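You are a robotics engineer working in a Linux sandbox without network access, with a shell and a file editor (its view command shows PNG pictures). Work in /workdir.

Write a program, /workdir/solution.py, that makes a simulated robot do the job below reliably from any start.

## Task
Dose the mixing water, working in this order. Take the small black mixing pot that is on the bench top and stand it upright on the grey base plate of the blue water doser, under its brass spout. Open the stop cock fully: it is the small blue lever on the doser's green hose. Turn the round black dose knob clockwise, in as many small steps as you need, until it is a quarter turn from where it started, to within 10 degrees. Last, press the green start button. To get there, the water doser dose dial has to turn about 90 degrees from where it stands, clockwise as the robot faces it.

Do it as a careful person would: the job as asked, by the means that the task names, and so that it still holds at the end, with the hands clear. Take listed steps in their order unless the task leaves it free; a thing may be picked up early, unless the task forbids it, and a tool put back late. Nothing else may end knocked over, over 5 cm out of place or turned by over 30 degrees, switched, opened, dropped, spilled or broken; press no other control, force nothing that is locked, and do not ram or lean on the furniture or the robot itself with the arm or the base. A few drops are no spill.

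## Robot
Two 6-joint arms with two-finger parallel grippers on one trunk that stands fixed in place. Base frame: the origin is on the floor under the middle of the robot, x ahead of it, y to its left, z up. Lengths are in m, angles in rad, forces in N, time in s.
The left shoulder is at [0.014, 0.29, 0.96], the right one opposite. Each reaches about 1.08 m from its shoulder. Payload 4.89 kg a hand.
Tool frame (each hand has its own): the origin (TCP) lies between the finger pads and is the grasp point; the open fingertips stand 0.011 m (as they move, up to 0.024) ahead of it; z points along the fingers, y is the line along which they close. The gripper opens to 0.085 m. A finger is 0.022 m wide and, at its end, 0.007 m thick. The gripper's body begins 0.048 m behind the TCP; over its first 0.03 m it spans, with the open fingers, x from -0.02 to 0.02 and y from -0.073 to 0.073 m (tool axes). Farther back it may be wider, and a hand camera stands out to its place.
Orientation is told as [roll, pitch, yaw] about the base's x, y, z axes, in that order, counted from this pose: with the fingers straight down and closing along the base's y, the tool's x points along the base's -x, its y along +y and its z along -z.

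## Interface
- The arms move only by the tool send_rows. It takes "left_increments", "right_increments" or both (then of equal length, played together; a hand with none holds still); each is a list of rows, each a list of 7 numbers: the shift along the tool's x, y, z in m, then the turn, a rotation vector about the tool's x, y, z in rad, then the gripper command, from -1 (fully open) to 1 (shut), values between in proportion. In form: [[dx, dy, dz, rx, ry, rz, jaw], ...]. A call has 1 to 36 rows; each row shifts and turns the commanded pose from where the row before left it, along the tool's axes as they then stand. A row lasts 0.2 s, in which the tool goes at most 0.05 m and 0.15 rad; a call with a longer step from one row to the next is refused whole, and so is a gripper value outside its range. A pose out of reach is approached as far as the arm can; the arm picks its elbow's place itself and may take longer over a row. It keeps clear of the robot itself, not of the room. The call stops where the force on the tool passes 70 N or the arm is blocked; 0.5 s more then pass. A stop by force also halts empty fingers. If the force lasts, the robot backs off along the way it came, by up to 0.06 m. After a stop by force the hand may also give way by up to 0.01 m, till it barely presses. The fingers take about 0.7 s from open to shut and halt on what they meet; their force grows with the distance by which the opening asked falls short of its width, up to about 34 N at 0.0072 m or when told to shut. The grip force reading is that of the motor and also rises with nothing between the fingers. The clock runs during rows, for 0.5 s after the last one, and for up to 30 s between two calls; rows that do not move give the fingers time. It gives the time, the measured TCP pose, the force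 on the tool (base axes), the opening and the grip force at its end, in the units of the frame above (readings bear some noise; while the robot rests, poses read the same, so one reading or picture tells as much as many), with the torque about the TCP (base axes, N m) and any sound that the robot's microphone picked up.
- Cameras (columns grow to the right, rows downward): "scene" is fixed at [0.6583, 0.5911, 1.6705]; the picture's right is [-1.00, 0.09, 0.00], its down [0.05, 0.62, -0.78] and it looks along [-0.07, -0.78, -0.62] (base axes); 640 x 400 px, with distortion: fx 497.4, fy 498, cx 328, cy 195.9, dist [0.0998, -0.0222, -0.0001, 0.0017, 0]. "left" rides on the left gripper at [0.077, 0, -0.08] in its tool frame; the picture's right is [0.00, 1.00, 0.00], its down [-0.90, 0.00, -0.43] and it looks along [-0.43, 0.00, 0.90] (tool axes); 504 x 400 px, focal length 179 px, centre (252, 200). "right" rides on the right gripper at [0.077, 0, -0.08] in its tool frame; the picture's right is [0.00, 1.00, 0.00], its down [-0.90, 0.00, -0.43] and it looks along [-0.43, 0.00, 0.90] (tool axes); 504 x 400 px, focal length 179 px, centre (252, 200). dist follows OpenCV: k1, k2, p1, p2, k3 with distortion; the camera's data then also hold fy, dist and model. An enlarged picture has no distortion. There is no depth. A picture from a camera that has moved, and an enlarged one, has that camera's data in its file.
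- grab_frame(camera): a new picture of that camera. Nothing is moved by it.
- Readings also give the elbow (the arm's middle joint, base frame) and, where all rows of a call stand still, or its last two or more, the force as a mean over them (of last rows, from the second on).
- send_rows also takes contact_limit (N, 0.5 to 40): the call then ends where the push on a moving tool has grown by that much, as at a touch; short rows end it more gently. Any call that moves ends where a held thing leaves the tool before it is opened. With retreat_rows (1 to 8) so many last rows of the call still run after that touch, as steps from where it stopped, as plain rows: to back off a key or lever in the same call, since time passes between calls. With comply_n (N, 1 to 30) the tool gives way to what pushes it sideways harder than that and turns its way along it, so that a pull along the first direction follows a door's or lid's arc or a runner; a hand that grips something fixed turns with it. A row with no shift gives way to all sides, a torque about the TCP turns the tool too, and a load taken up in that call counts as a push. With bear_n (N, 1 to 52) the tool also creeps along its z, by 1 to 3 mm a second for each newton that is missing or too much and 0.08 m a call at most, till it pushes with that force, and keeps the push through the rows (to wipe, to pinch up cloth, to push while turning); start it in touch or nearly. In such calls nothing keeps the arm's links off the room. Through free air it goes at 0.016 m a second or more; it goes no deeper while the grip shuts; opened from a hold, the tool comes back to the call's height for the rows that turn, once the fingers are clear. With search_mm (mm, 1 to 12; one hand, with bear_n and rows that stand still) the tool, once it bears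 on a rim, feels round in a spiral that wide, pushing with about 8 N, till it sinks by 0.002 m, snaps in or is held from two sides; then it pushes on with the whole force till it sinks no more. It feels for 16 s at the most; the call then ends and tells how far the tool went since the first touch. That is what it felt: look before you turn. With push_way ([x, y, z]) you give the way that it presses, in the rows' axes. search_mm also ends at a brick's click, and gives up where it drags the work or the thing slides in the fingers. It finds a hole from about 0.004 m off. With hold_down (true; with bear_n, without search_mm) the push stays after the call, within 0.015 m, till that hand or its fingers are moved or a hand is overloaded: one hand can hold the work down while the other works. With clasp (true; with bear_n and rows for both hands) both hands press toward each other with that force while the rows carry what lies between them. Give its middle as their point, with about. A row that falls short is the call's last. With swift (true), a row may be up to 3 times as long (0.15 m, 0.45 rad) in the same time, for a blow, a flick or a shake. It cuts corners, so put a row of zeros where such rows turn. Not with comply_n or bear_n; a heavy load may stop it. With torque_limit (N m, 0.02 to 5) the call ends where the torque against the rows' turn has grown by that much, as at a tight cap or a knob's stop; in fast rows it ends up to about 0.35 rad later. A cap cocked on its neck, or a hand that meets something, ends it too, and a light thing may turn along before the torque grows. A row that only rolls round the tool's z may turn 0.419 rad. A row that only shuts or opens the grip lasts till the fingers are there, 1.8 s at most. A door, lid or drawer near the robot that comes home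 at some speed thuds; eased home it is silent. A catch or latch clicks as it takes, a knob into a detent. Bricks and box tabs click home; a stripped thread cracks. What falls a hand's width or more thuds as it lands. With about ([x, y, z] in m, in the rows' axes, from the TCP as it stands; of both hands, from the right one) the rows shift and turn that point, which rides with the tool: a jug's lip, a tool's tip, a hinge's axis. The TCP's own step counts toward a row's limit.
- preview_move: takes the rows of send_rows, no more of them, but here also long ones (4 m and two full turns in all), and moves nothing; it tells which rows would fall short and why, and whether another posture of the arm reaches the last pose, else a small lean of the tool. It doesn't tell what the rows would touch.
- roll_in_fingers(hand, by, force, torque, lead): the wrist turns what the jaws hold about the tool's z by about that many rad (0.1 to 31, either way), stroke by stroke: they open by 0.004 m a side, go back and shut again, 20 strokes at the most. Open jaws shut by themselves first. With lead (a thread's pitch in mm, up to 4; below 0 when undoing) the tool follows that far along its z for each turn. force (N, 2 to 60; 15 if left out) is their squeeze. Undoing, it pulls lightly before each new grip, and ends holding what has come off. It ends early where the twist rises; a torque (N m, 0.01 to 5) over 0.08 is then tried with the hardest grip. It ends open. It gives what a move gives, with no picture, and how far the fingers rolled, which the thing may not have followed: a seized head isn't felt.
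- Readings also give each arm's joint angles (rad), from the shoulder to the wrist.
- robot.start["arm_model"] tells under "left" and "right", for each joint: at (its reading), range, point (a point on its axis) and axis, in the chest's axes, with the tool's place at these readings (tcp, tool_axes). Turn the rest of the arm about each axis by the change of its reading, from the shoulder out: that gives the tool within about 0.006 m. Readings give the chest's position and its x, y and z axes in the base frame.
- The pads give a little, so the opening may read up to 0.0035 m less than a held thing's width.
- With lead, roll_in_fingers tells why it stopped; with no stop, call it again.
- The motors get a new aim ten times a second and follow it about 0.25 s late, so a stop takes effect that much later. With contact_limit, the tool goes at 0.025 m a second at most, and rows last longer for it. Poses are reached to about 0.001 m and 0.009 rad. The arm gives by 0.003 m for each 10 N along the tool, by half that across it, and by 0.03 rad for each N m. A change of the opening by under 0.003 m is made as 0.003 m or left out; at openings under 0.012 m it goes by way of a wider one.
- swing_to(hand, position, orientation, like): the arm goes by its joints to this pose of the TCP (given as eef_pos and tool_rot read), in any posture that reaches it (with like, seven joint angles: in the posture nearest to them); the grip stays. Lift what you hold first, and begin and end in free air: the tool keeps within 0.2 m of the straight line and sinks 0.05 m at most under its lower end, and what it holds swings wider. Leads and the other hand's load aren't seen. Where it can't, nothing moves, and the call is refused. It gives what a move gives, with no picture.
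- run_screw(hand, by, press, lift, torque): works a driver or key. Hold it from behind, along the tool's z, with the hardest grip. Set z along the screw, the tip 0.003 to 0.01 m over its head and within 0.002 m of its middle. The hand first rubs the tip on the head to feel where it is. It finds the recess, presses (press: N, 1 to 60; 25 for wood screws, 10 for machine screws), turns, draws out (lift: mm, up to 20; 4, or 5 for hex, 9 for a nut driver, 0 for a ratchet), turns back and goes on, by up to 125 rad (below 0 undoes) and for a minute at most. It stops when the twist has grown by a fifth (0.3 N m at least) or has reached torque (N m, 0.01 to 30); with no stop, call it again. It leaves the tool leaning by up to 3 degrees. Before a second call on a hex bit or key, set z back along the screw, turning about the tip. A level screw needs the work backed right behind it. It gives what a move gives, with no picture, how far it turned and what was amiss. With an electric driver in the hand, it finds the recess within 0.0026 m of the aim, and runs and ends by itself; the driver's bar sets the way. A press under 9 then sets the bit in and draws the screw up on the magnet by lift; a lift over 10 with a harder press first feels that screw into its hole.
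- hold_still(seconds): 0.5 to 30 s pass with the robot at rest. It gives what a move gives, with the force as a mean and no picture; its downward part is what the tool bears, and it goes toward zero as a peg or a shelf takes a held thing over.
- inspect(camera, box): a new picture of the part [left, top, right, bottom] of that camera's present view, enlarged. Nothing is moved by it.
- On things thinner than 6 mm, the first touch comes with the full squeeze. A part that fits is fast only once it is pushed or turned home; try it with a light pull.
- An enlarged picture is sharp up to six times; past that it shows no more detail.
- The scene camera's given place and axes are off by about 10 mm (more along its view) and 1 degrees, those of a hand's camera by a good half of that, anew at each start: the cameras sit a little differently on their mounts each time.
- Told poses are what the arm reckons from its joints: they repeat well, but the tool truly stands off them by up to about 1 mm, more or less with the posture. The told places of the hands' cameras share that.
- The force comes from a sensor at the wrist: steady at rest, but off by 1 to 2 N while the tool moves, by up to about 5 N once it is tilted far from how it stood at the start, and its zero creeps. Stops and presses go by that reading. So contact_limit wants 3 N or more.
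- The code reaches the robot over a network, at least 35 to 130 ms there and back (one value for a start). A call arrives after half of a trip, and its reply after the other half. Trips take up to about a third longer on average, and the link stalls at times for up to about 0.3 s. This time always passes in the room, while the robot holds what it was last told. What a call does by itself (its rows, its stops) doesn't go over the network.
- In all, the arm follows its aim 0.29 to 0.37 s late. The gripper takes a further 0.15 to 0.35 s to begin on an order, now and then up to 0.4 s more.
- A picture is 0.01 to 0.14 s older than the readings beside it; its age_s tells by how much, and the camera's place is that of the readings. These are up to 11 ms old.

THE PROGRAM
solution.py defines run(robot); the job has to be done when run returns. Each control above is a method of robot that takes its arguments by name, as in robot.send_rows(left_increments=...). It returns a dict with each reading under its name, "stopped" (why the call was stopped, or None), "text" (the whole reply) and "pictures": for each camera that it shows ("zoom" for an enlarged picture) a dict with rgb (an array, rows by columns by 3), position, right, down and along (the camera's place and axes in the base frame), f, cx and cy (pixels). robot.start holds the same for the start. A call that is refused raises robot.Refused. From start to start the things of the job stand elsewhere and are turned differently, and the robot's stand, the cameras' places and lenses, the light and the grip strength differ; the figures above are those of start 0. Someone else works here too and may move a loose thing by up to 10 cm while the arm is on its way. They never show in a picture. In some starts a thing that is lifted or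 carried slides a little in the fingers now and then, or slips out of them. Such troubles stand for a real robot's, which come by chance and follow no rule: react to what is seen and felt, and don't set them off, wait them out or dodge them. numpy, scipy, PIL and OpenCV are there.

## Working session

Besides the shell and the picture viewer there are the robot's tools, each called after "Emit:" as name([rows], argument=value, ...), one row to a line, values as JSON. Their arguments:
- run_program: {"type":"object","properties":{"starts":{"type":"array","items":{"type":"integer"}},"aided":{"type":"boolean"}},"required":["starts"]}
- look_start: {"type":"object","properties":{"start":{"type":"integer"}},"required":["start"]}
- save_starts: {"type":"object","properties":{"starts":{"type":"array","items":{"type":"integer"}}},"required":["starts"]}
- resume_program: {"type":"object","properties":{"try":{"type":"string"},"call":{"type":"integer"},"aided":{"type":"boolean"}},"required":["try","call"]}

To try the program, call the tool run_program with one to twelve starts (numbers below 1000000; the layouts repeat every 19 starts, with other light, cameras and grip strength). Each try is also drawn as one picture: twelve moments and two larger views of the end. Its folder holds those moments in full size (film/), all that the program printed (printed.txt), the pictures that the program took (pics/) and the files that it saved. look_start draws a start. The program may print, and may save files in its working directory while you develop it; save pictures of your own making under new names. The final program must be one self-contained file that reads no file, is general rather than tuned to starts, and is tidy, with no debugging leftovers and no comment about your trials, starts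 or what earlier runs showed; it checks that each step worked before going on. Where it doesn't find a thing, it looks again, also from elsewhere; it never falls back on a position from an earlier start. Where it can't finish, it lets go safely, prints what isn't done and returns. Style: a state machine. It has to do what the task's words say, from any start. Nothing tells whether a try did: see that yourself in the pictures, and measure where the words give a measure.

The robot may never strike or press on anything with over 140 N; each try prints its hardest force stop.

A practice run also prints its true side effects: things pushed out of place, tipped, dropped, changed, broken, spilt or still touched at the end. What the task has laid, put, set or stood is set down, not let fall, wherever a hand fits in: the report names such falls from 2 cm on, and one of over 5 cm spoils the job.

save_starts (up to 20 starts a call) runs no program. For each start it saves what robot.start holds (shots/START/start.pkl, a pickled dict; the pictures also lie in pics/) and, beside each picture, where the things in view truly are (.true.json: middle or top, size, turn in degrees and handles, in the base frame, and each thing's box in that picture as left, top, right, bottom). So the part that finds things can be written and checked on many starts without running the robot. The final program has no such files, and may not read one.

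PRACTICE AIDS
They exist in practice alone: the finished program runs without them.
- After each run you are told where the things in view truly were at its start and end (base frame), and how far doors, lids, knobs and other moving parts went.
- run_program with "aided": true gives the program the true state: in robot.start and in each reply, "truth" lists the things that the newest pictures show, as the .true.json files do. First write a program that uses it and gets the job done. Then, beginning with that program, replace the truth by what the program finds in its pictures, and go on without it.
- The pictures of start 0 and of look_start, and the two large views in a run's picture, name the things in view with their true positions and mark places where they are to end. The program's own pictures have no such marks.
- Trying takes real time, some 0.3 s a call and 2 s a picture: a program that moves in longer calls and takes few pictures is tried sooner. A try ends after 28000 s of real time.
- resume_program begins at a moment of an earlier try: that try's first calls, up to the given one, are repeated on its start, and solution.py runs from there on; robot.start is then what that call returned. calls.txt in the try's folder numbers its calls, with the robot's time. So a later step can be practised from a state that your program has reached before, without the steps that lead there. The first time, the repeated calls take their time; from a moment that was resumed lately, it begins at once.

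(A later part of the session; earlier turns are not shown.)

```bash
        if self.idle_display is None:
            self.idle_display = self.read_display()

        def keys(heading, tilt):
            touch = backed(shift(*START_BUTTON) @ attitude(heading, tilt), FINGERTIP)
            return [shift(-0.05, 0, 0) @ touch, shift(0.005, 0, 0) @ touch]

        arm, keys = self.choose(plans_from(keys, around(0, 8, 2), (90, 82)), 0.0,
                                touching=("buttons", "housing"))
        self.take(arm)
        self.travel(arm, keys[0])
        arm.grip(0.0)
        self.way_out = [keys[0]]
        beyond = shift(*0.006 * self.doser[:3, 0]) @ keys[1]
        arm.follow([beyond], step=0.002, contact_limit=min(5 + 2 * self.visits[self.press_start], 14))
        note('pressed', arm.readings['stopped'], arm.reading('wrist_force'), (arm.pose() - keys[1])[:3, 3])  # DEV
        self.withdraw()
        return self.watch_dose

    def watch_dose(self):
        """The press has taken if the display has counted up; wait until it stands still."""
        face = self.read_display()
        for _ in range(20):
            self.robot.hold_still(seconds=3)
            face, before = self.read_display(), face
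            note('display', cv2.matchTemplate(face, before[5:-5, 5:-5], cv2.TM_CCOEFF_NORMED).max(), cv2.matchTemplate(face, self.idle_display[5:-5, 5:-5], cv2.TM_CCOEFF_NORMED).max())  # DEV
            if same_reading(face, before):
                break
        if same_reading(face, self.idle_display):
            return self.press_start
        self.done.add(self.STEPS[3])
        return None

    def finish(self):
        try:
            self.let_go()
            self.park(self.arm)
        except (Setback, self.robot.Refused) as setback:
            print(f"finish: {setback}")
        undone = [step for step in self.STEPS if step not in self.done]
        print("Not done: " + "; ".join(undone) if undone else "The water is dosed.")


def run(robot):
    Job(robot).run()


def note(*a):  # DEV
    np.set_printoptions(precision=4, suppress=True, linewidth=200)  # DEV
    print('   ', *[round(float(x), 4) if isinstance(x, (float, np.floating)) else x for x in a])  # DEV
E
sed -i '/self.upper_arm, self.forearm = np.linalg.norm(wrist - elbow), None/d' dev/main.py
cat > dev/t_off.py <<'E'
import sys,pickle,json,time; sys.path.insert(0,'dev')
from main import *
import main
from PIL import Image
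np.set_printoptions(precision=4,suppress=True,linewidth=200)
class R: pass
r=R(); r.start=pickle.load(open('shots/0/start.pkl','rb'))
for n in ('right','left'):
    a=Arm(r,n); c,e=a.links(a.pose()); print(n,a.upper_arm,a.forearm,a.shoulder_offset,a.wrist_offset,a.knuckle_length,a.hand_length,e); print(c[2],r.start[n+'_elbow'],np.array(r.start['arm_model'][n]['point'])[4])
    print(a.pose()@shift(*CAMERA)@turn("YZ",(-25.5,90))); print(View(r.start['pictures'][n],np.zeros(6)).pose)
def load(f):
    p=json.load(open(f[:-4]+'.json')); p['rgb']=np.array(Image.open(f).convert('RGB')); return p
import glob
m,g=pickle.load(open('dev/m004.pkl','rb')); D=shift(.83,-.05,.872)
for f in sorted(glob.glob('runs/004_start0/pics/*.png'))[3:32]+['runs/003_start0/pics/003_right.png','runs/006_start0/pics/005_right.png','runs/006_start0/pics/031_right.png']:
    v=View(load(f),m[:6]); t=time.time(); s=spot_panel(v); t1=time.time(); p=spot_pot(v,D,(-.25,-.9),(.36,.25))
    print(f[-16:],None if s is None else (s[0],len(s[1].points)),None if p is None else (p[:3,3],p[:2,2]),round(t1-t,2),round(time.time()-t1,2))
for f in ['084_right','117_right','149_zoom']:
    v=View(load(f'runs/006_start0/pics/{f}.png'),m[:6]); t=time.time()
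    print(stripe_angle(v,v.brightness(),D@shift(*KNOB_TOP),np.arange(-180,180,4),(0.008,0.017),0.0028,0.1),stripe_angle(v,v.excess('b','r'),D@shift(*LEVER_HUB)@shift(-.003,0,0),np.arange(-190,-79,4),(0.02,0.066),0.015,0.08),time.time()-t)
E
python3 dev/t_off.py
```

```text
Traceback (most recent call last):
  File "/workdir/dev/t_off.py", line 9, in <module>
    a=Arm(r,n); c,e=a.links(a.pose()); print(n,a.upper_arm,a.forearm,a.shoulder_offset,a.wrist_offset,a.knuckle_length,a.hand_length,e); print(c[2],r.start[n+'_elbow'],np.array(r.start['arm_model'][n]['point'])[4])
  File "/workdir/dev/main.py", line 458, in __init__
    hub = knuckle + model["axis"][5] * np.dot(flange - knuckle, model["axis"][5])
                    ~~~~~~~~~~~~~~~~~^~~~~~~~~~~~~~~~~~~~~~~~~~~~~~~~~~~~~~~~~~~~
TypeError: can't multiply sequence by non-int of type 'numpy.float64'
```

```bash
cd /workdir; ls; ls dev runs; sed -n 1,330p dev/main.py
```

```text
dev
pics
runs
shots
solution.py
start0
dev:
e1.py
e2.py
e3.py
explib.py
fit1.py
m.png
m004.pkl
m2.png
m_left0.png
m_left1.png
m_right0.png
m_right1.png
m_scene0.png
m_scene1.png
main.py
mont.py
mounts.py
t_off.py
tab.py
tri.py

runs:
002_start15
003_start0
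004_start0
005_start0
006_start0
"""Dose the mixing water: pot under the spout, stop cock open, dose knob a quarter turn, start.

A hand camera finds the doser's panel; several views of it give the doser's pose and the
camera's true mount. The controls are taken from the doser's dimensions, the pot is found in
pictures. Each move is chosen from candidates by its clearance, and each step is checked in a
picture before the state machine goes on.

Poses are 4 x 4 matrices, lengths are in m and angles in degrees. The doser's frame has its
origin on the base plate under the spout, x into the panel, y to the left and z up. Angles of
knob and lever count clockwise from straight up, as the robot faces them.
"""
from collections import Counter, namedtuple
from itertools import product

import cv2
import numpy as np
from scipy.ndimage import map_coordinates
from scipy.optimize import least_squares
from scipy.spatial.transform import Rotation

# ---------------------------------------------------------------- dimensions

# The doser, in its own frame. Labels are (y from, y to, z from, z to) on the panel.
PANEL_X = -0.0306
PANEL_CENTRE = np.array([PANEL_X, 0.0, 0.328])
DIAL_LABEL = (0.0294, 0.1066, 0.2894, 0.3666)
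DISPLAY = (-0.0952, -0.005, 0.347, 0.379)
START_BUTTON = np.array([-0.043, -0.025, 0.298])
STOP_BUTTON = np.array([-0.043, -0.080, 0.298])
KNOB_TOP = np.array([-0.0585, 0.068, 0.328])
LEVER_HUB = np.array([0.046, 0.170, 0.218])
LEVER_OPEN = -180.0
BENCH_Z = -0.012

# What the arms keep clear of: (lower corner, upper corner) in the doser's frame.
FIXTURES = {
    "bench": ((-0.25, -3.0, -0.9), (0.42, 0.25, BENCH_Z)),
    "base plate": ((-0.11, -0.13, BENCH_Z), (0.20, 0.13, 0.004)),
    "wall": ((0.41, -3.0, -0.9), (0.60, 3.0, 2.0)),
    "shelf": ((0.12, -3.0, 0.62), (0.42, 0.30, 1.2)),
    "sink": ((-0.30, 0.42, -0.9), (0.42, 1.30, 0.10)),
    "housing": ((-0.03, -0.116, 0.258), (0.19, 0.116, 0.415)),
    "column": ((0.14, -0.05, 0.0), (0.20, 0.05, 0.258)),
    "spout": ((-0.011, -0.011, 0.208), (0.011, 0.011, 0.258)),
    "buttons": ((-0.045, -0.093, 0.285), (-0.03, -0.012, 0.311)),
    "knob": ((-0.059, 0.046, 0.306), (-0.03, 0.090, 0.350)),
    "lever": ((0.042, 0.160, 0.143), (0.050, 0.245, 0.228)),
    "valve": ((0.059, 0.155, 0.13), (0.090, 0.185, 0.35)),
    "hose": ((0.11, 0.15, 0.11), (0.42, 0.50, 0.28)),
    "cord": ((0.18, -0.22, BENCH_Z), (0.28, -0.05, 0.02)),
    "socket": ((0.24, -0.25, BENCH_Z), (0.42, -0.15, 0.17)),
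    "mixer foot": ((-0.125, -0.675, BENCH_Z), (0.25, -0.424, 0.02)),
    "mixer controls": ((0.065, -0.675, 0.0), (0.25, -0.425, 0.22)),
    "mixer paddle": ((-0.04, -0.59, 0.16), (0.04, -0.51, 0.37)),
    "mixer head": ((-0.055, -0.60, 0.365), (0.22, -0.50, 0.63)),
    "mixer handle": ((-0.115, -0.595, 0.40), (-0.05, -0.505, 0.425)),
    "vessels": ((-0.08, -1.40, BENCH_Z), (0.42, -0.72, 0.25)),
}
# The robot's own trunk and mast, in the base frame.
TRUNK = (((-0.15, -0.56, 0.0), (0.18, 0.56, 0.81)), ((-0.15, -0.08, 0.81), (0.06, 0.08, 1.7)))

# The pot. Its frame has its origin in the middle of its foot.
POT_HEIGHT = 0.111
POT_RADIUS = 0.075
POT_FLARE = 7.5
RIM_OUTER, RIM_INNER = 0.0738, 0.069
CARRY_HEIGHT = 0.015

# The hand, in the tool frame.
OPEN = 0.085
FINGERTIP = 0.024
CAMERA = np.array([0.077, 0.0, -0.08])
SIGHT = np.array([-0.15, 0.0, 0.989])  # a line of sight that passes well clear of the fingers

# Clearances of a move, and what counts as done.
LEAST_MARGIN, AMPLE_MARGIN = 0.004, 0.035
POT_TOLERANCE = 0.015
LEVER_TOLERANCE = 4.0
KNOB_TURN, KNOB_TOLERANCE = 90.0, 4.0


class Setback(Exception):
    """A step did not go as planned."""


# ---------------------------------------------------------------- poses

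def shift(x, y, z):
    pose = np.eye(4)
    pose[:3, 3] = x, y, z
    return pose


def turn(axes, angles):
    pose = np.eye(4)
    pose[:3, :3] = Rotation.from_euler(axes, angles, degrees=True).as_matrix()
    return pose


def attitude(heading, tilt, roll=0.0):
    """The tool, from pointing down, raised by tilt toward heading and rolled about itself."""
    return turn("ZYZ", (heading, 180.0 - tilt, roll))


def carried(pose, points):
    return np.asarray(points) @ pose[:3, :3].T + pose[:3, 3]


def backed(pose, distance):
    return pose @ shift(0, 0, -distance)


def unit(vectors):
    return vectors / (np.linalg.norm(vectors, axis=-1, keepdims=True) + 1e-12)


def difference(a, b):
    """Shift and rotation vector (rad) that lead from poses a to poses b, in the axes of a."""
    step = np.linalg.inv(a) @ b
    spin = Rotation.from_matrix(step[..., :3, :3].reshape(-1, 3, 3)).as_rotvec()
    return step[..., :3, 3], spin.reshape(step.shape[:-2] + (3,))


def displaced(pose, offset, spin):
    step = np.zeros(offset.shape[:-1] + (4, 4))
    step[..., :3, :3] = Rotation.from_rotvec(spin.reshape(-1, 3)).as_matrix().reshape(
        spin.shape + (3,))
    step[..., :3, 3] = offset
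    step[..., 3, 3] = 1.0
    return pose @ step


def blend(a, b, share):
    offset, spin = difference(a, b)
    return displaced(a, offset * share, spin * share)


def sweep(keys, step, swing):
    """Straight paths through key poses (..., keys, 4, 4), in steps of at most step and swing."""
    keys = np.asarray(keys)
    path = [keys[..., :1, :, :]]
    for i in range(keys.shape[-3] - 1):
        start = keys[..., i:i + 1, :, :]
        offset, spin = difference(start, keys[..., i + 1:i + 2, :, :])
        count = int(max(np.linalg.norm(offset, axis=-1).max() / step,
                        np.degrees(np.linalg.norm(spin, axis=-1).max()) / swing)) + 1
        shares = np.arange(1, count + 1)[:, None] / count
        path.append(displaced(start, offset * shares, spin * shares))
    return np.concatenate(path, axis=-3)


# A way to do something: key poses of the tool, and how far it is from the preferred way.
Plan = namedtuple("Plan", "keys rank")


def plans_from(make_keys, *choices):
    """A plan for each combination of the choices, which are listed best first."""
    return [Plan(make_keys(*(value for _, value in picks)), sum(rank for rank, _ in picks))
            for picks in product(*(enumerate(choice) for choice in choices))]


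def viewpoints(target, distances, headings, tilts, rolls=(0,)):
    def keys(distance, heading, tilt, roll):
        return [shift(*target) @ attitude(heading, tilt, roll)
                @ shift(*-(CAMERA + distance * SIGHT))]
    return plans_from(keys, distances, headings, tilts, rolls)


def around(middle, step, count):
    """middle, then its neighbours on both sides, nearest first."""
    return [middle] + [middle + sign * step * i for i in range(1, count + 1) for sign in (1, -1)]


# ---------------------------------------------------------------- pictures

class View:
    """A picture and its camera; mount corrects the camera's told place."""

    def __init__(self, picture, mount):
        self.rgb = cv2.GaussianBlur(picture["rgb"].astype(np.float32), (0, 0), 0.7)
        self.told = shift(*picture["position"])
        self.told[:3, :3] = np.transpose([picture[axis] for axis in ("right", "down", "along")])
        self.focal, self.centre = picture["f"], np.array([picture["cx"], picture["cy"]])
        self.set_mount(mount)

    def set_mount(self, mount):
        self.pose = displaced(self.told, mount[:3], mount[3:])

    def project(self, points):
        local = (points - self.pose[:3, 3]) @ self.pose[:3, :3]
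        return self.centre + self.focal * local[..., :2] / np.maximum(local[..., 2:], 1e-3)

    def ray(self, pixel):
        return unit(self.pose[:3, :3] @ np.append((pixel - self.centre) / self.focal, 1.0))

    def scale(self, point):
        """Pixels to a metre at that point."""
        return self.focal / ((point - self.pose[:3, 3]) @ self.pose[:3, 2])

    def brightness(self):
        return np.log(self.rgb.mean(axis=2) + 10.0)

    def excess(self, colour, over):
        """By what share of the light one colour channel outweighs another."""
        first, second = (self.rgb[..., "rgb".index(name)] for name in (colour, over))
        return (first - second) / (self.rgb.sum(axis=2) + 20.0)


def sample(image, pixels):
    """The image at these pixels; NaN outside it."""
    return map_coordinates(image, [pixels[..., 1] - 0.5, pixels[..., 0] - 0.5], order=1,
                           cval=np.nan)


# Model points on an edge, with the pixels where the edge was seen and its normals there.
Edges = namedtuple("Edges", "view points pixels normals")


def find_edges(view, image, pose, outline, reach, least_rise):
    """Look across an outline (points, tangents, way to the bright side) for the steepest rise."""
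    points, tangents, bright = outline
    at, ahead, aside = (view.project(carried(pose, points + 0.001 * way))
                        for way in (0, tangents, bright))
    normals = unit(ahead - at)[:, ::-1] * (1, -1)
    normals *= np.sign(np.sum(normals * (aside - at), axis=1, keepdims=True))
    reach = max(reach * view.scale(carried(pose, points.mean(axis=0))), 2.0)
    steps = np.arange(-reach - 1.5, reach + 1.6, 0.25)
    profiles = sample(image, at[:, None] + steps[:, None] * normals[:, None])
    rises = np.nan_to_num(np.gradient(profiles, axis=1)).clip(min=0)
    windows = rises[:, 6:-6].argmax(axis=1)[:, None] + np.arange(13)
    weights = np.take_along_axis(rises, windows, axis=1)
    offsets = (weights * steps[windows]).sum(axis=1) / (weights.sum(axis=1) + 1e-9)
    good = (weights.sum(axis=1) > least_rise) & np.isfinite(profiles).all(axis=1)
    return Edges(view, points[good], (at + offsets[:, None] * normals)[good], normals[good])


def edge_errors(edges, pose):
    misses = edges.view.project(carried(pose, edges.points)) - edges.pixels
    return np.sum(misses * edges.normals, axis=1)


def fit(errors, guess):
    return least_squares(errors, guess, loss="cauchy", f_scale=0.7, x_scale=1e-3).x


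def level_pose(values):
    """The pose of an upright thing from x, y, z and its heading in rad."""
    return shift(*values[:3]) @ turn("z", np.degrees(values[3]))


def label_outline():
    """The borders of dial label and display, which are pale on the blue panel."""
    points, tangents, inward = [], [], []
    for y0, y1, z0, z1 in (DIAL_LABEL, DISPLAY):
        corners = np.array([(PANEL_X, y, z) for y, z in ((y0, z0), (y1, z0), (y1, z1), (y0, z1))])
        for a, b in zip(corners, np.roll(corners, -1, axis=0)):
            for share in np.linspace(0.12, 0.88, 8):
                points.append(a + share * (b - a))
                tangents.append(unit(b - a))
                inward.append(np.cross((1, 0, 0), unit(b - a)))
    return np.array(points), np.array(tangents), np.array(inward)


def round_spots(mask):
    """Middles and widths of the compact blobs in a mask."""
    _, _, stats, middles = cv2.connectedComponentsWithStats(mask.astype(np.uint8))
    return [(middle + 0.5, max(width, height))
            for (_, _, width, height, area), middle in zip(stats[1:], middles[1:])
            if area >= 8 and area > 0.3 * max(width, height) ** 2]


def poses_from_buttons(view, green, red):
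    """For each heading, where the doser stands if its buttons are seen at these pixels."""
    rays = view.ray(green), view.ray(red)
    across = np.vstack([np.eye(3) - np.outer(ray, ray) for ray in rays])
    solver = np.linalg.pinv(across)
    for heading in np.arctan2(rays[0][1], rays[0][0]) + np.radians(np.arange(-70, 71, 2)):
        facing = level_pose((0, 0, 0, heading))
        wanted = np.concatenate([
            across[3 * i:3 * i + 3] @ (view.pose[:3, 3] - carried(facing, button + (0.002, 0, 0)))
            for i, button in enumerate((START_BUTTON, STOP_BUTTON))])
        place = solver @ wanted
        if np.linalg.norm(across @ place - wanted) < 0.003:
            yield np.append(place, heading)


def spot_panel(view):
    """The doser's x, y, z and heading with the label edges that show it, or None."""
    outline = points, _, inward = label_outline()
    blue = view.excess("b", "r")
    greens = round_spots((view.excess("g", "b") > 0.03) & (view.excess("g", "r") > 0.07))
    reds = round_spots(view.excess("r", "g") > 0.22)
    best, best_score = None, 0.08
    for (green, green_width), (red, red_width) in product(greens, reds):
        if not (0.5 < green_width / red_width < 2.0
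                and 1.0 < np.linalg.norm(green - red) / green_width < 4.0):
            continue
        for values in poses_from_buttons(view, green, red):
            outside, inside = (sample(blue, view.project(carried(level_pose(values), spots)))
                               for spots in (points - 0.004 * inward, points + 0.003 * inward))
            score = np.nan_to_num(outside - inside).clip(max=0.2).mean()
            if score > best_score:
                best, best_score = values, score
    if best is None:
        return None
    pale = np.log(view.rgb[..., 0] + 10.0)
    for reach in (0.004, 0.002):
        edges = find_edges(view, pale, level_pose(best), outline, reach, 0.2)
        if len(edges.points) < 0.7 * len(points):
            return None
        best = fit(lambda values: edge_errors(edges, level_pose(values)), best)
    if np.median(np.abs(edge_errors(edges, level_pose(best)))) > 1.0:
        return None
    return best, edges


def wall_points(foot, toward, azimuths, radius, depth):
    """Points round upright pots at foot, at azimuths from the bearing toward the camera."""
    angles = toward[:, None] + np.radians(azimuths)
    ring = np.stack([radius * np.cos(angles), radius * np.sin(angles),
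                     np.full(angles.shape, POT_HEIGHT - depth)], axis=-1)
    return foot[:, None] + ring


def pot_likeness(view, feet):
    """How much a pot at each foot would look like the black one with its pale, crusted rim."""
    eye = view.pose[:3, 3] - feet
    toward = np.arctan2(eye[:, 1], eye[:, 0])
    near, far = np.linspace(-50, 50, 7), np.linspace(125, 235, 7)
    pale = [(near, 0.074, 0.007), (far, 0.068, 0.008)]
```

```bash
cd /workdir; sed -n 330,760p dev/main.py
```

```text
    pale = [(near, 0.074, 0.007), (far, 0.068, 0.008)]
    black = [(near[1:-1], 0.063, 0.07), (near[1:-1], 0.060, 0.095), (near[::2], 0.04, 0.0)]
    pale, black = ([view.project(wall_points(feet, toward, *ring)) for ring in rings]
                   for rings in (pale, black))
    black = np.concatenate(black, axis=1)
    brightness = view.brightness()
    rim = np.min([np.quantile(sample(brightness, ring), 0.3, axis=1) for ring in pale], axis=0)
    body = np.quantile(sample(brightness, black), 0.75, axis=1)
    tint = np.abs(np.median(sample(view.excess("b", "r"), black), axis=1)
                  - np.median(sample(view.excess("b", "r"), np.hstack(pale)), axis=1))
    return np.nan_to_num(rim - body - 8.0 * (tint - 0.1).clip(min=0), nan=-1.0)


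def rim_outline(view, pot):
    """The upper edge of the pale crust: outside on the pot's near side, inside on its far side."""
    angles = np.radians(np.arange(0, 360, 6))
    out = np.stack([np.cos(angles), np.sin(angles), 0 * angles], axis=1)
    top = np.array([0, 0, POT_HEIGHT])
    eye = carried(np.linalg.inv(pot), view.pose[:3, 3])
    facing = np.sum(unit(eye - top - RIM_OUTER * out) * (out - (0, 0, 0.13)), axis=1)
    points = top + out * np.where(facing > 0, RIM_OUTER, RIM_INNER)[:, None]
    seen = np.abs(facing) > 0.12
    return points[seen], np.cross((0, 0, 1), out[seen]), np.tile((0, 0, -1.0), (seen.sum(), 1))


def spot_pot(view, doser, lower, upper):
    """The pot's pose in the doser's frame, sought between two corners on the bench, or None."""
    x, y = np.meshgrid(*(np.arange(a, b, 0.005) for a, b in zip(lower, upper)))
    on_plate = (np.abs(y) < 0.15) & (x > -0.13)
    feet = np.stack([x, y, np.where(on_plate, 0.0, BENCH_Z)], axis=-1).reshape(-1, 3)
    likeness = pot_likeness(view, carried(doser, feet))
    if likeness.max() < 0.45:
        return None

    def pose(values):
        lean = turn("xy", np.degrees(values[3:]))
        return shift(*values[:3]) @ shift(0, 0, POT_HEIGHT) @ lean @ shift(0, 0, -POT_HEIGHT)

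    guess = np.append(feet[likeness.argmax()], (0.0, 0.0))
    found = guess
    for reach in (0.012, 0.007, 0.004):
        outline = rim_outline(view, doser @ pose(found))
        edges = find_edges(view, view.brightness(), doser @ pose(found), outline, reach, 0.15)
        if len(edges.points) < 0.5 * len(outline[0]):
            return None
        found = fit(lambda values: np.append(edge_errors(edges, doser @ pose(values)),
                                             (values - guess)[2:] / (0.01, 0.05, 0.05)), found)
    if np.median(np.abs(edge_errors(edges, doser @ pose(found)))) > 1.0:
        return None
    return pose(found)


def stripe_angle(view, image, hub, angles, radii, width, least_contrast):
    """The angle at which a bright stripe points away from hub, in its y-z plane, or None."""
    def contrast(angle, offset):
        across, along = np.meshgrid(np.linspace(-width, width, 16) + offset,
                                    np.linspace(*radii, 12), indexing="ij")
        spots = np.stack([0 * along, across, along], axis=-1)
        levels = sample(image, view.project(carried(hub @ turn("x", angle), spots))).mean(axis=1)
        return np.nan_to_num(levels[4:12].mean() - (levels[:4].mean() + levels[12:].mean()) / 2)

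    offsets = np.linspace(-0.5, 0.5, 11) * width
    rough, _ = max(product(angles, offsets[1::2]), key=lambda pick: contrast(*pick))
    best = max(product(rough + np.arange(-8, 8.1, 0.5), offsets), key=lambda pick: contrast(*pick))
    return best[0] if contrast(*best) > least_contrast else None


def display_face(view, doser):
    """The display, seen square on."""
    y0, y1, z0, z1 = DISPLAY
    y, z = np.meshgrid(np.arange(y1, y0, -0.0005), np.arange(z1, z0, -0.0005))
    spots = carried(doser, np.stack([np.full(y.shape, PANEL_X), y, z], axis=-1))
    return np.nan_to_num(sample(view.rgb[..., 1], view.project(spots)))


def same_reading(a, b):
    return cv2.matchTemplate(a, b[5:-5, 5:-5], cv2.TM_CCOEFF_NORMED).max() > 0.94


# ---------------------------------------------------------------- the arms

def box_distance(points, lower, upper):
    gaps = np.maximum(np.maximum(lower - points, points - upper), 0)
    return np.sqrt(np.einsum("...i,...i", gaps, gaps))


def segment_distance(points, a, b):
    a, line = a[..., None, :], (b - a)[..., None, :]
    share = np.sum((points - a) * line, axis=-1) / np.sum(line * line, axis=-1)
    return np.linalg.norm(points - a - share.clip(0, 1)[..., None] * line, axis=-1)


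def pot_distance(points, pot):
    local = carried(np.linalg.inv(pot), points)
    out = np.hypot(local[..., 0], local[..., 1]) - POT_RADIUS
    return np.hypot(out.clip(min=0), (local[..., 2] - POT_HEIGHT).clip(min=0))


FINGER_BALLS = 6


def hand_balls(opening):
    """Balls (x, y, z, radius) that fill the hand; the first FINGER_BALLS are the fingers."""
    half = opening / 2
    pairs = [(half + 0.003, 0.013, 0.012), (half + 0.004, -0.004, 0.013),
             (half + 0.014, -0.025, 0.018), (0.035 + half / 2, -0.048, 0.019),
             (0.048, -0.068, 0.021)]
    return np.array([(0, sign * y, z, radius) for y, z, radius in pairs for sign in (1, -1)]
                    + [(0, 0, -0.068, 0.024), (0, 0, -0.11, 0.04), (0, 0, -0.135, 0.04),
                       (-0.038, 0, -0.08, 0.025), (-0.038, 0, -0.105, 0.025),
                       (0.081, 0, -0.097, 0.024), (0.052, 0, -0.115, 0.014)])


class Arm:
    """One arm: its readings, its shape at a pose of the tool, and its plain moves."""

    def __init__(self, robot, name):
        self.robot, self.name = robot, name
        self.side = 1 if name == "right" else -1
        self.readings = robot.start
        self.command = self.pose()
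        self.opening = OPEN
        self.mount = np.zeros(6)
        self.surveyed = False
        self.rest = shift(0.32, -0.47 * self.side, 1.36) @ attitude(0, 0)

        model = robot.start["arm_model"][name]
        base, shoulder, _, elbow, wrist, knuckle, flange = np.array(model["point"])
        hub = knuckle + model["axis"][5] * np.dot(flange - knuckle, model["axis"][5])
        self.base = base + robot.start["chest position"]
        self.forearm = np.linalg.norm(wrist - elbow)
        self.shoulder_offset = np.linalg.norm(shoulder - base)
        self.upper_arm = np.linalg.norm(np.cross(elbow - shoulder, model["axis"][1]))
        self.wrist_offset = abs(np.dot(knuckle - base, model["axis"][1]))
        self.knuckle_length = np.linalg.norm(hub - knuckle)
        self.hand_length = np.linalg.norm(model["tcp"] - hub)

    def reading(self, what):
        return self.readings[f"{self.name}_{what}"]

    def pose(self):
        return (shift(*self.reading("eef_pos")) @ turn("xyz", np.degrees(self.reading("tool_rot")))
                @ attitude(0, 0))

    def links(self, poses):
        """The links as capsules (end, end, radius), and how far the joints are from trouble."""
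        tool, up = poses[..., :3, 2], np.array([0.0, 0.0, 1.0])
        hub = poses[..., :3, 3] - self.hand_length * tool
        x, y = hub[..., 0] - self.base[0], hub[..., 1] - self.base[1]
        bearing = np.arctan2(y, x) + self.side * np.arccos(
            (self.wrist_offset / np.hypot(x, y)).clip(max=1))
        inward = np.stack([np.cos(bearing), np.sin(bearing), 0 * bearing], axis=-1)
        bend = self.side * np.cross(tool, inward)
        knuckle = hub - self.knuckle_length * unit(bend)
        wrist = knuckle - self.wrist_offset * inward
        span = np.linalg.norm(wrist - self.base, axis=-1, keepdims=True)
        along = (span ** 2 + self.upper_arm ** 2 - self.forearm ** 2) / (2 * span)
        rise = np.sqrt((self.upper_arm ** 2 - along ** 2).clip(min=0))
        line = (wrist - self.base) / span
        elbow = self.base + along * line + rise * self.side * np.cross(line, inward)
        outer = self.shoulder_offset * inward
        capsules = [(self.base - 0.15 * up + 0 * hub, self.base + 0 * hub, 0.065),
                    (self.base + outer, elbow + outer, 0.055), (elbow, wrist, 0.042),
                    (elbow, elbow + outer, 0.06), (wrist - 0.02 * inward, knuckle, 0.042),
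                    (knuckle - 0.015 * unit(bend), hub, 0.042),
                    (hub - 0.02 * tool, hub + 0.1 * tool, 0.042)]
        ease = np.min([self.upper_arm + self.forearm - 0.005 - span[..., 0],
                       span[..., 0] - 0.2,
                       np.hypot(x, y) - self.wrist_offset - 0.04,
                       0.15 * (np.linalg.norm(bend, axis=-1) - 0.3),
                       0.1 * (0.85 - np.sum(unit(bend) * poses[..., :3, 0], axis=-1))], axis=0)
        return capsules, ease

    def follow(self, keys, step=0.03, swing=7.0, **limits):
        """Go through the key poses; tells whether the last one was reached without a stop."""
        path = sweep([self.command, *keys], step, swing)
        rows = np.hstack([*difference(path[:-1], path[1:]),
                          np.full((len(path) - 1, 1), 1 - 2 * self.opening / OPEN)])
        for part in np.array_split(rows, -(-len(rows) // 36)):
            self.readings = self.robot.send_rows(**{f"{self.name}_increments": part.tolist()},
                                                 **limits)
            if self.readings["stopped"]:
                self.command = self.pose()
                return False
        self.command = path[-1]
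        return True

    def settle(self):
        """In free air the readings tell where the commanded pose has drifted to."""
        self.readings = self.robot.hold_still(seconds=0.5)
        gap = np.linalg.norm(difference(self.command, self.pose())[0])
        self.command = blend(self.command, self.pose(), 1.0 if gap > 0.002 else 0.5)

    def grip(self, opening):
        """Drive the fingers to an opening; gives the one they reached."""
        if opening != self.opening:
            self.opening = opening
            self.follow([self.command])
        return self.reading("opening")

    def look(self, target=None, radius=None):
        """A picture from the hand, enlarged to a radius round the target if one is given."""
        if target is None:
            return View(self.robot.grab_frame(camera=self.name)["pictures"][self.name], self.mount)
        wide = self.robot.start["pictures"][self.name]
        camera = self.pose() @ shift(*CAMERA) @ turn("YZ", (-25.5, 90))
        x, y, depth = carried(np.linalg.inv(camera), target)
        middle = np.array([wide["cx"], wide["cy"]]) + wide["f"] * np.array([x, y]) / depth
        half = wide["f"] * radius / depth
        size = wide["rgb"].shape[1::-1]
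        box = np.concatenate([(middle - half).clip(0, size), (middle + half).clip(0, size)])
        reply = self.robot.inspect(camera=self.name, box=[int(edge) for edge in box])
        return View(reply["pictures"]["zoom"], self.mount)


class Planner:
    """Tells how much room an arm has along its paths."""

    def __init__(self):
        self.doser = None
        self.pot = None

    def margins(self, arm, keys, opening, other, other_pose, touching=()):
        """The least clearance along each path; the fingers may meet what touching names."""
        poses = sweep(keys, 0.025, 10.0)
        capsules, margin = arm.links(poses)
        balls = hand_balls(opening)
        hand = np.einsum("...ij,bj->...bi", poses[..., :3, :3], balls[:, :3])
        hand += poses[..., None, :3, 3]
        points, radii = [hand], [balls[:, 3]]
        for (a, b, radius), count in zip(capsules[1:], (7, 9, 3, 4, 3, 4)):
            points.append(np.linspace(a, b, count, axis=-2))
            radii.append(np.full(count, radius))
        points, radii = np.concatenate(points, axis=-2), np.concatenate(radii)

        for a, b, radius in capsules[:3]:
            margin = np.minimum(margin, (segment_distance(hand, a, b) - balls[:, 3] - radius).min(-1))
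        gaps = np.min([box_distance(points, *np.array(box)) for box in TRUNK], axis=0)
        for a, b, radius in other.links(other_pose)[0] + [
                (other_pose[:3, 3], backed(other_pose, 0.12)[:3, 3], 0.1)]:
            gaps = np.minimum(gaps, segment_distance(points, a, b) - radius - 0.02)
        if self.doser is not None:
            points = carried(np.linalg.inv(self.doser), points)
            for name, distance in self.distances(points):
                if name in touching:
                    distance[..., :FINGER_BALLS] = np.inf
                gaps = np.minimum(gaps, distance)
        return np.minimum(margin, (gaps - radii).min(axis=-1)).min(axis=-1)

    def distances(self, points):
        for name, box in FIXTURES.items():
            yield name, box_distance(points, *np.array(box))
        if self.pot is not None:
            yield "pot", pot_distance(points, self.pot)

    def route(self, arm, goal, other):
        """Key poses that lead the arm to the goal, straight or by a detour; None if none do."""
        def rate(keys):
            return self.margins(arm, keys, arm.opening, other, other.command)

        start = arm.command
        enough = min(AMPLE_MARGIN, rate([[start], [goal]]).min()) - 0.005
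        if rate([[start, goal]])[0] >= max(enough, LEAST_MARGIN / 2):
            return [goal]
        steps = list(product((0, -0.1, -0.2, 0.1), (0, 0.15, -0.15), (0, 0.08, 0.2)))
        vias = [shift(*step) @ blend(start, goal, share) for step in steps for share in (0, 0.5, 1)]
        margins = rate([[start, via, goal] for via in vias])
        lengths = [sum(np.linalg.norm((via - end)[:3, 3]) for end in (start, goal)) for via in vias]
        best = np.argmax(np.minimum(margins, enough) - 0.005 * np.array(lengths))
        return [vias[best], goal] if margins[best] >= min(enough, LEAST_MARGIN) else None


def carry_waypoint(pot):
    """The place by way of which the pot gets to the spout past the things on the bench."""
    start = np.append(pot[:2, 3], CARRY_HEIGHT)
    goal = np.array([0.0, 0.0, CARRY_HEIGHT])
    x, y = np.meshgrid(np.arange(-0.3, 0.2, 0.02), np.arange(-0.7, 0.4, 0.02))
    vias = np.stack([x.ravel(), y.ravel(), np.full(x.size, CARRY_HEIGHT)], axis=1)
    vias = np.vstack([(start + goal) / 2, vias])
    lead = 0.04 * unit(vias - start)
    paths = np.concatenate([np.linspace(start + lead, vias, 20), np.linspace(vias, goal, 20)])
    room = np.full(len(vias), 0.02)
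    for lower, upper in np.array(list(FIXTURES.values())):
        if upper[2] > CARRY_HEIGHT and lower[2] < CARRY_HEIGHT + POT_HEIGHT:
            gaps = box_distance(paths[..., :2], lower[:2], upper[:2]) - POT_RADIUS
            room = np.minimum(room, gaps.min(axis=0))
    lengths = np.linalg.norm(vias - start, axis=1) + np.linalg.norm(vias - goal, axis=1)
    return vias[np.argmax((room - 0.1 * lengths).round(5))]


def rim_grip(side, tilt):
    """The tool in the pot's frame, pinching its left (1) or right (-1) wall below the rim."""
    pads = shift(0, side * 0.068, POT_HEIGHT - 0.015) @ turn("x", -side * POT_FLARE)
    return backed(pads @ attitude(0, tilt), 0.006)


# ---------------------------------------------------------------- the job

class Job:
    """The state machine. A state returns the next one; after a Setback it is taken up again."""

    STEPS = ("stand the pot under the spout", "open the stop cock", "turn the dose knob",
             "press the start button")
    POT_OPENING, KNOB_OPENING = 0.045, 0.03
    POT_STANDOFF = 0.11

    def __init__(self, robot):
        self.robot = robot
        self.arms = {name: Arm(robot, name) for name in ("right", "left")}
        self.arm = self.arms["right"]
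        self.planner = Planner()
        self.doser_values = None
        self.sightings = []
        self.pot_keys = None
        self.knob_start = None
        self.idle_display = None
        self.way_out = []
        self.holding = False
        self.done = set()
        self.visits = Counter()

    def run(self):
        state = self.find_doser
        while state is not None:
            self.visits[state] += 1
            if self.visits[state] > 8:
                break
            try:
                state = state()
            except (Setback, self.robot.Refused) as setback:
                print(f"{state.__name__}: {setback}")
                self.let_go()
                if state in (self.grasp_pot, self.carry_pot):
                    state = self.find_pot
        self.finish()

    # ------------------------------------------------------------ moving and looking

    @property
    def doser(self):
        return self.planner.doser

    def other(self, arm):
        return self.arms["left" if arm.name == "right" else "right"]

    def travel(self, arm, goal):
        route = self.planner.route(arm, goal, self.other(arm))
        if route is None:
            raise Setback(f"no free way for the {arm.name} arm")
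        for pose in route:
            if not arm.follow([pose]):
                raise Setback(f"the {arm.name} arm was stopped: {arm.readings['stopped']}")
        arm.settle()
        if np.linalg.norm((arm.pose() - goal)[:3, 3]) > 0.015:
            raise Setback(f"the {arm.name} arm fell short")

    def park(self, arm):
        if np.linalg.norm((arm.command - arm.rest)[:3, 3]) > 0.02:
            self.travel(arm, arm.rest)

    def choose(self, plans, opening, touching=(), arms=None):
        """The arm and the key poses (base frame) of the plan that leaves most room."""
        keys = self.doser @ np.array([plan.keys for plan in plans])
        ranks = np.array([plan.rank for plan in plans])
        best = None
        for arm in arms or (self.arm, self.other(self.arm)):
            other = self.other(arm)
            margins = self.planner.margins(arm, keys, opening, other, other.rest, touching)
            scores = np.where(margins < LEAST_MARGIN, -np.inf, np.minimum(margins, AMPLE_MARGIN)
                              - 0.0006 * ranks + (0.008 if arm is self.arm else 0))
            if np.isfinite(scores.max()) and (best is None or scores.max() > best[0]):
                best = scores.max(), arm, keys[scores.argmax()]
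                note('choose', arm.name, 'margin', margins[scores.argmax()], 'best', margins.max(), 'rank', ranks[scores.argmax()])  # DEV
        if best is None:
            raise Setback("no arm has room for it")
        return best[1:]

    def take(self, arm):
        """Make this the working arm; its camera is surveyed on the panel before its first use."""
        self.park(self.other(arm))
        self.arm = arm
        if self.doser is not None and not arm.surveyed:
            self.survey_panel(arm)

    def look_from(self, plans, target=None, radius=None, arms=None):
        """A picture from the best of these viewpoints, by the working arm where it can."""
        try:
            arm, keys = self.choose(plans, OPEN, arms=[self.arm])
        except Setback:
            arm, keys = self.choose(plans, OPEN, arms=arms)
            self.take(arm)
        self.travel(arm, keys[0])
        return arm.look(None if target is None else carried(self.doser, target), radius)

    def withdraw(self):
        """Back out of the work by the way that was noted on going in."""
        way_out, self.way_out = self.way_out, []
        if way_out and not self.arm.follow(way_out, step=0.015):
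            raise Setback("the way back is blocked")
        self.arm.settle()

    def let_go(self):
        """Set down what the hand holds, open it and draw it back."""
        arm = self.arm
        if self.holding and arm.reading("opening") > 0.003:
            arm.follow([shift(0, 0, -0.06) @ arm.command], step=0.002, contact_limit=4)
        if self.way_out:
            if self.holding:
                arm.grip(self.POT_OPENING)
            self.holding, self.way_out = False, []
            arm.follow([backed(arm.command, 0.1)], step=0.015, contact_limit=20)
        arm.settle()

    # ------------------------------------------------------------ the doser

    def find_doser(self):
        """Look round from close by the robot until the panel is seen."""
        for height, bearing in product((1.35, 1.25), (-15, -45, 15, 45)):
            arm = self.arms["right" if bearing < 0 else "left"]
            self.take(arm)
            self.travel(arm, turn("z", bearing) @ shift(0.45, 0, height) @ attitude(0, 55))
            seen = spot_panel(arm.look())
            if seen is not None:
                self.doser_values = seen[0]
                self.planner.doser = level_pose(seen[0])
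                note('rough doser', seen[0])  # DEV
                return self.survey_doser
        raise Setback("the doser is not in sight")

    def survey_doser(self):
        try:
```

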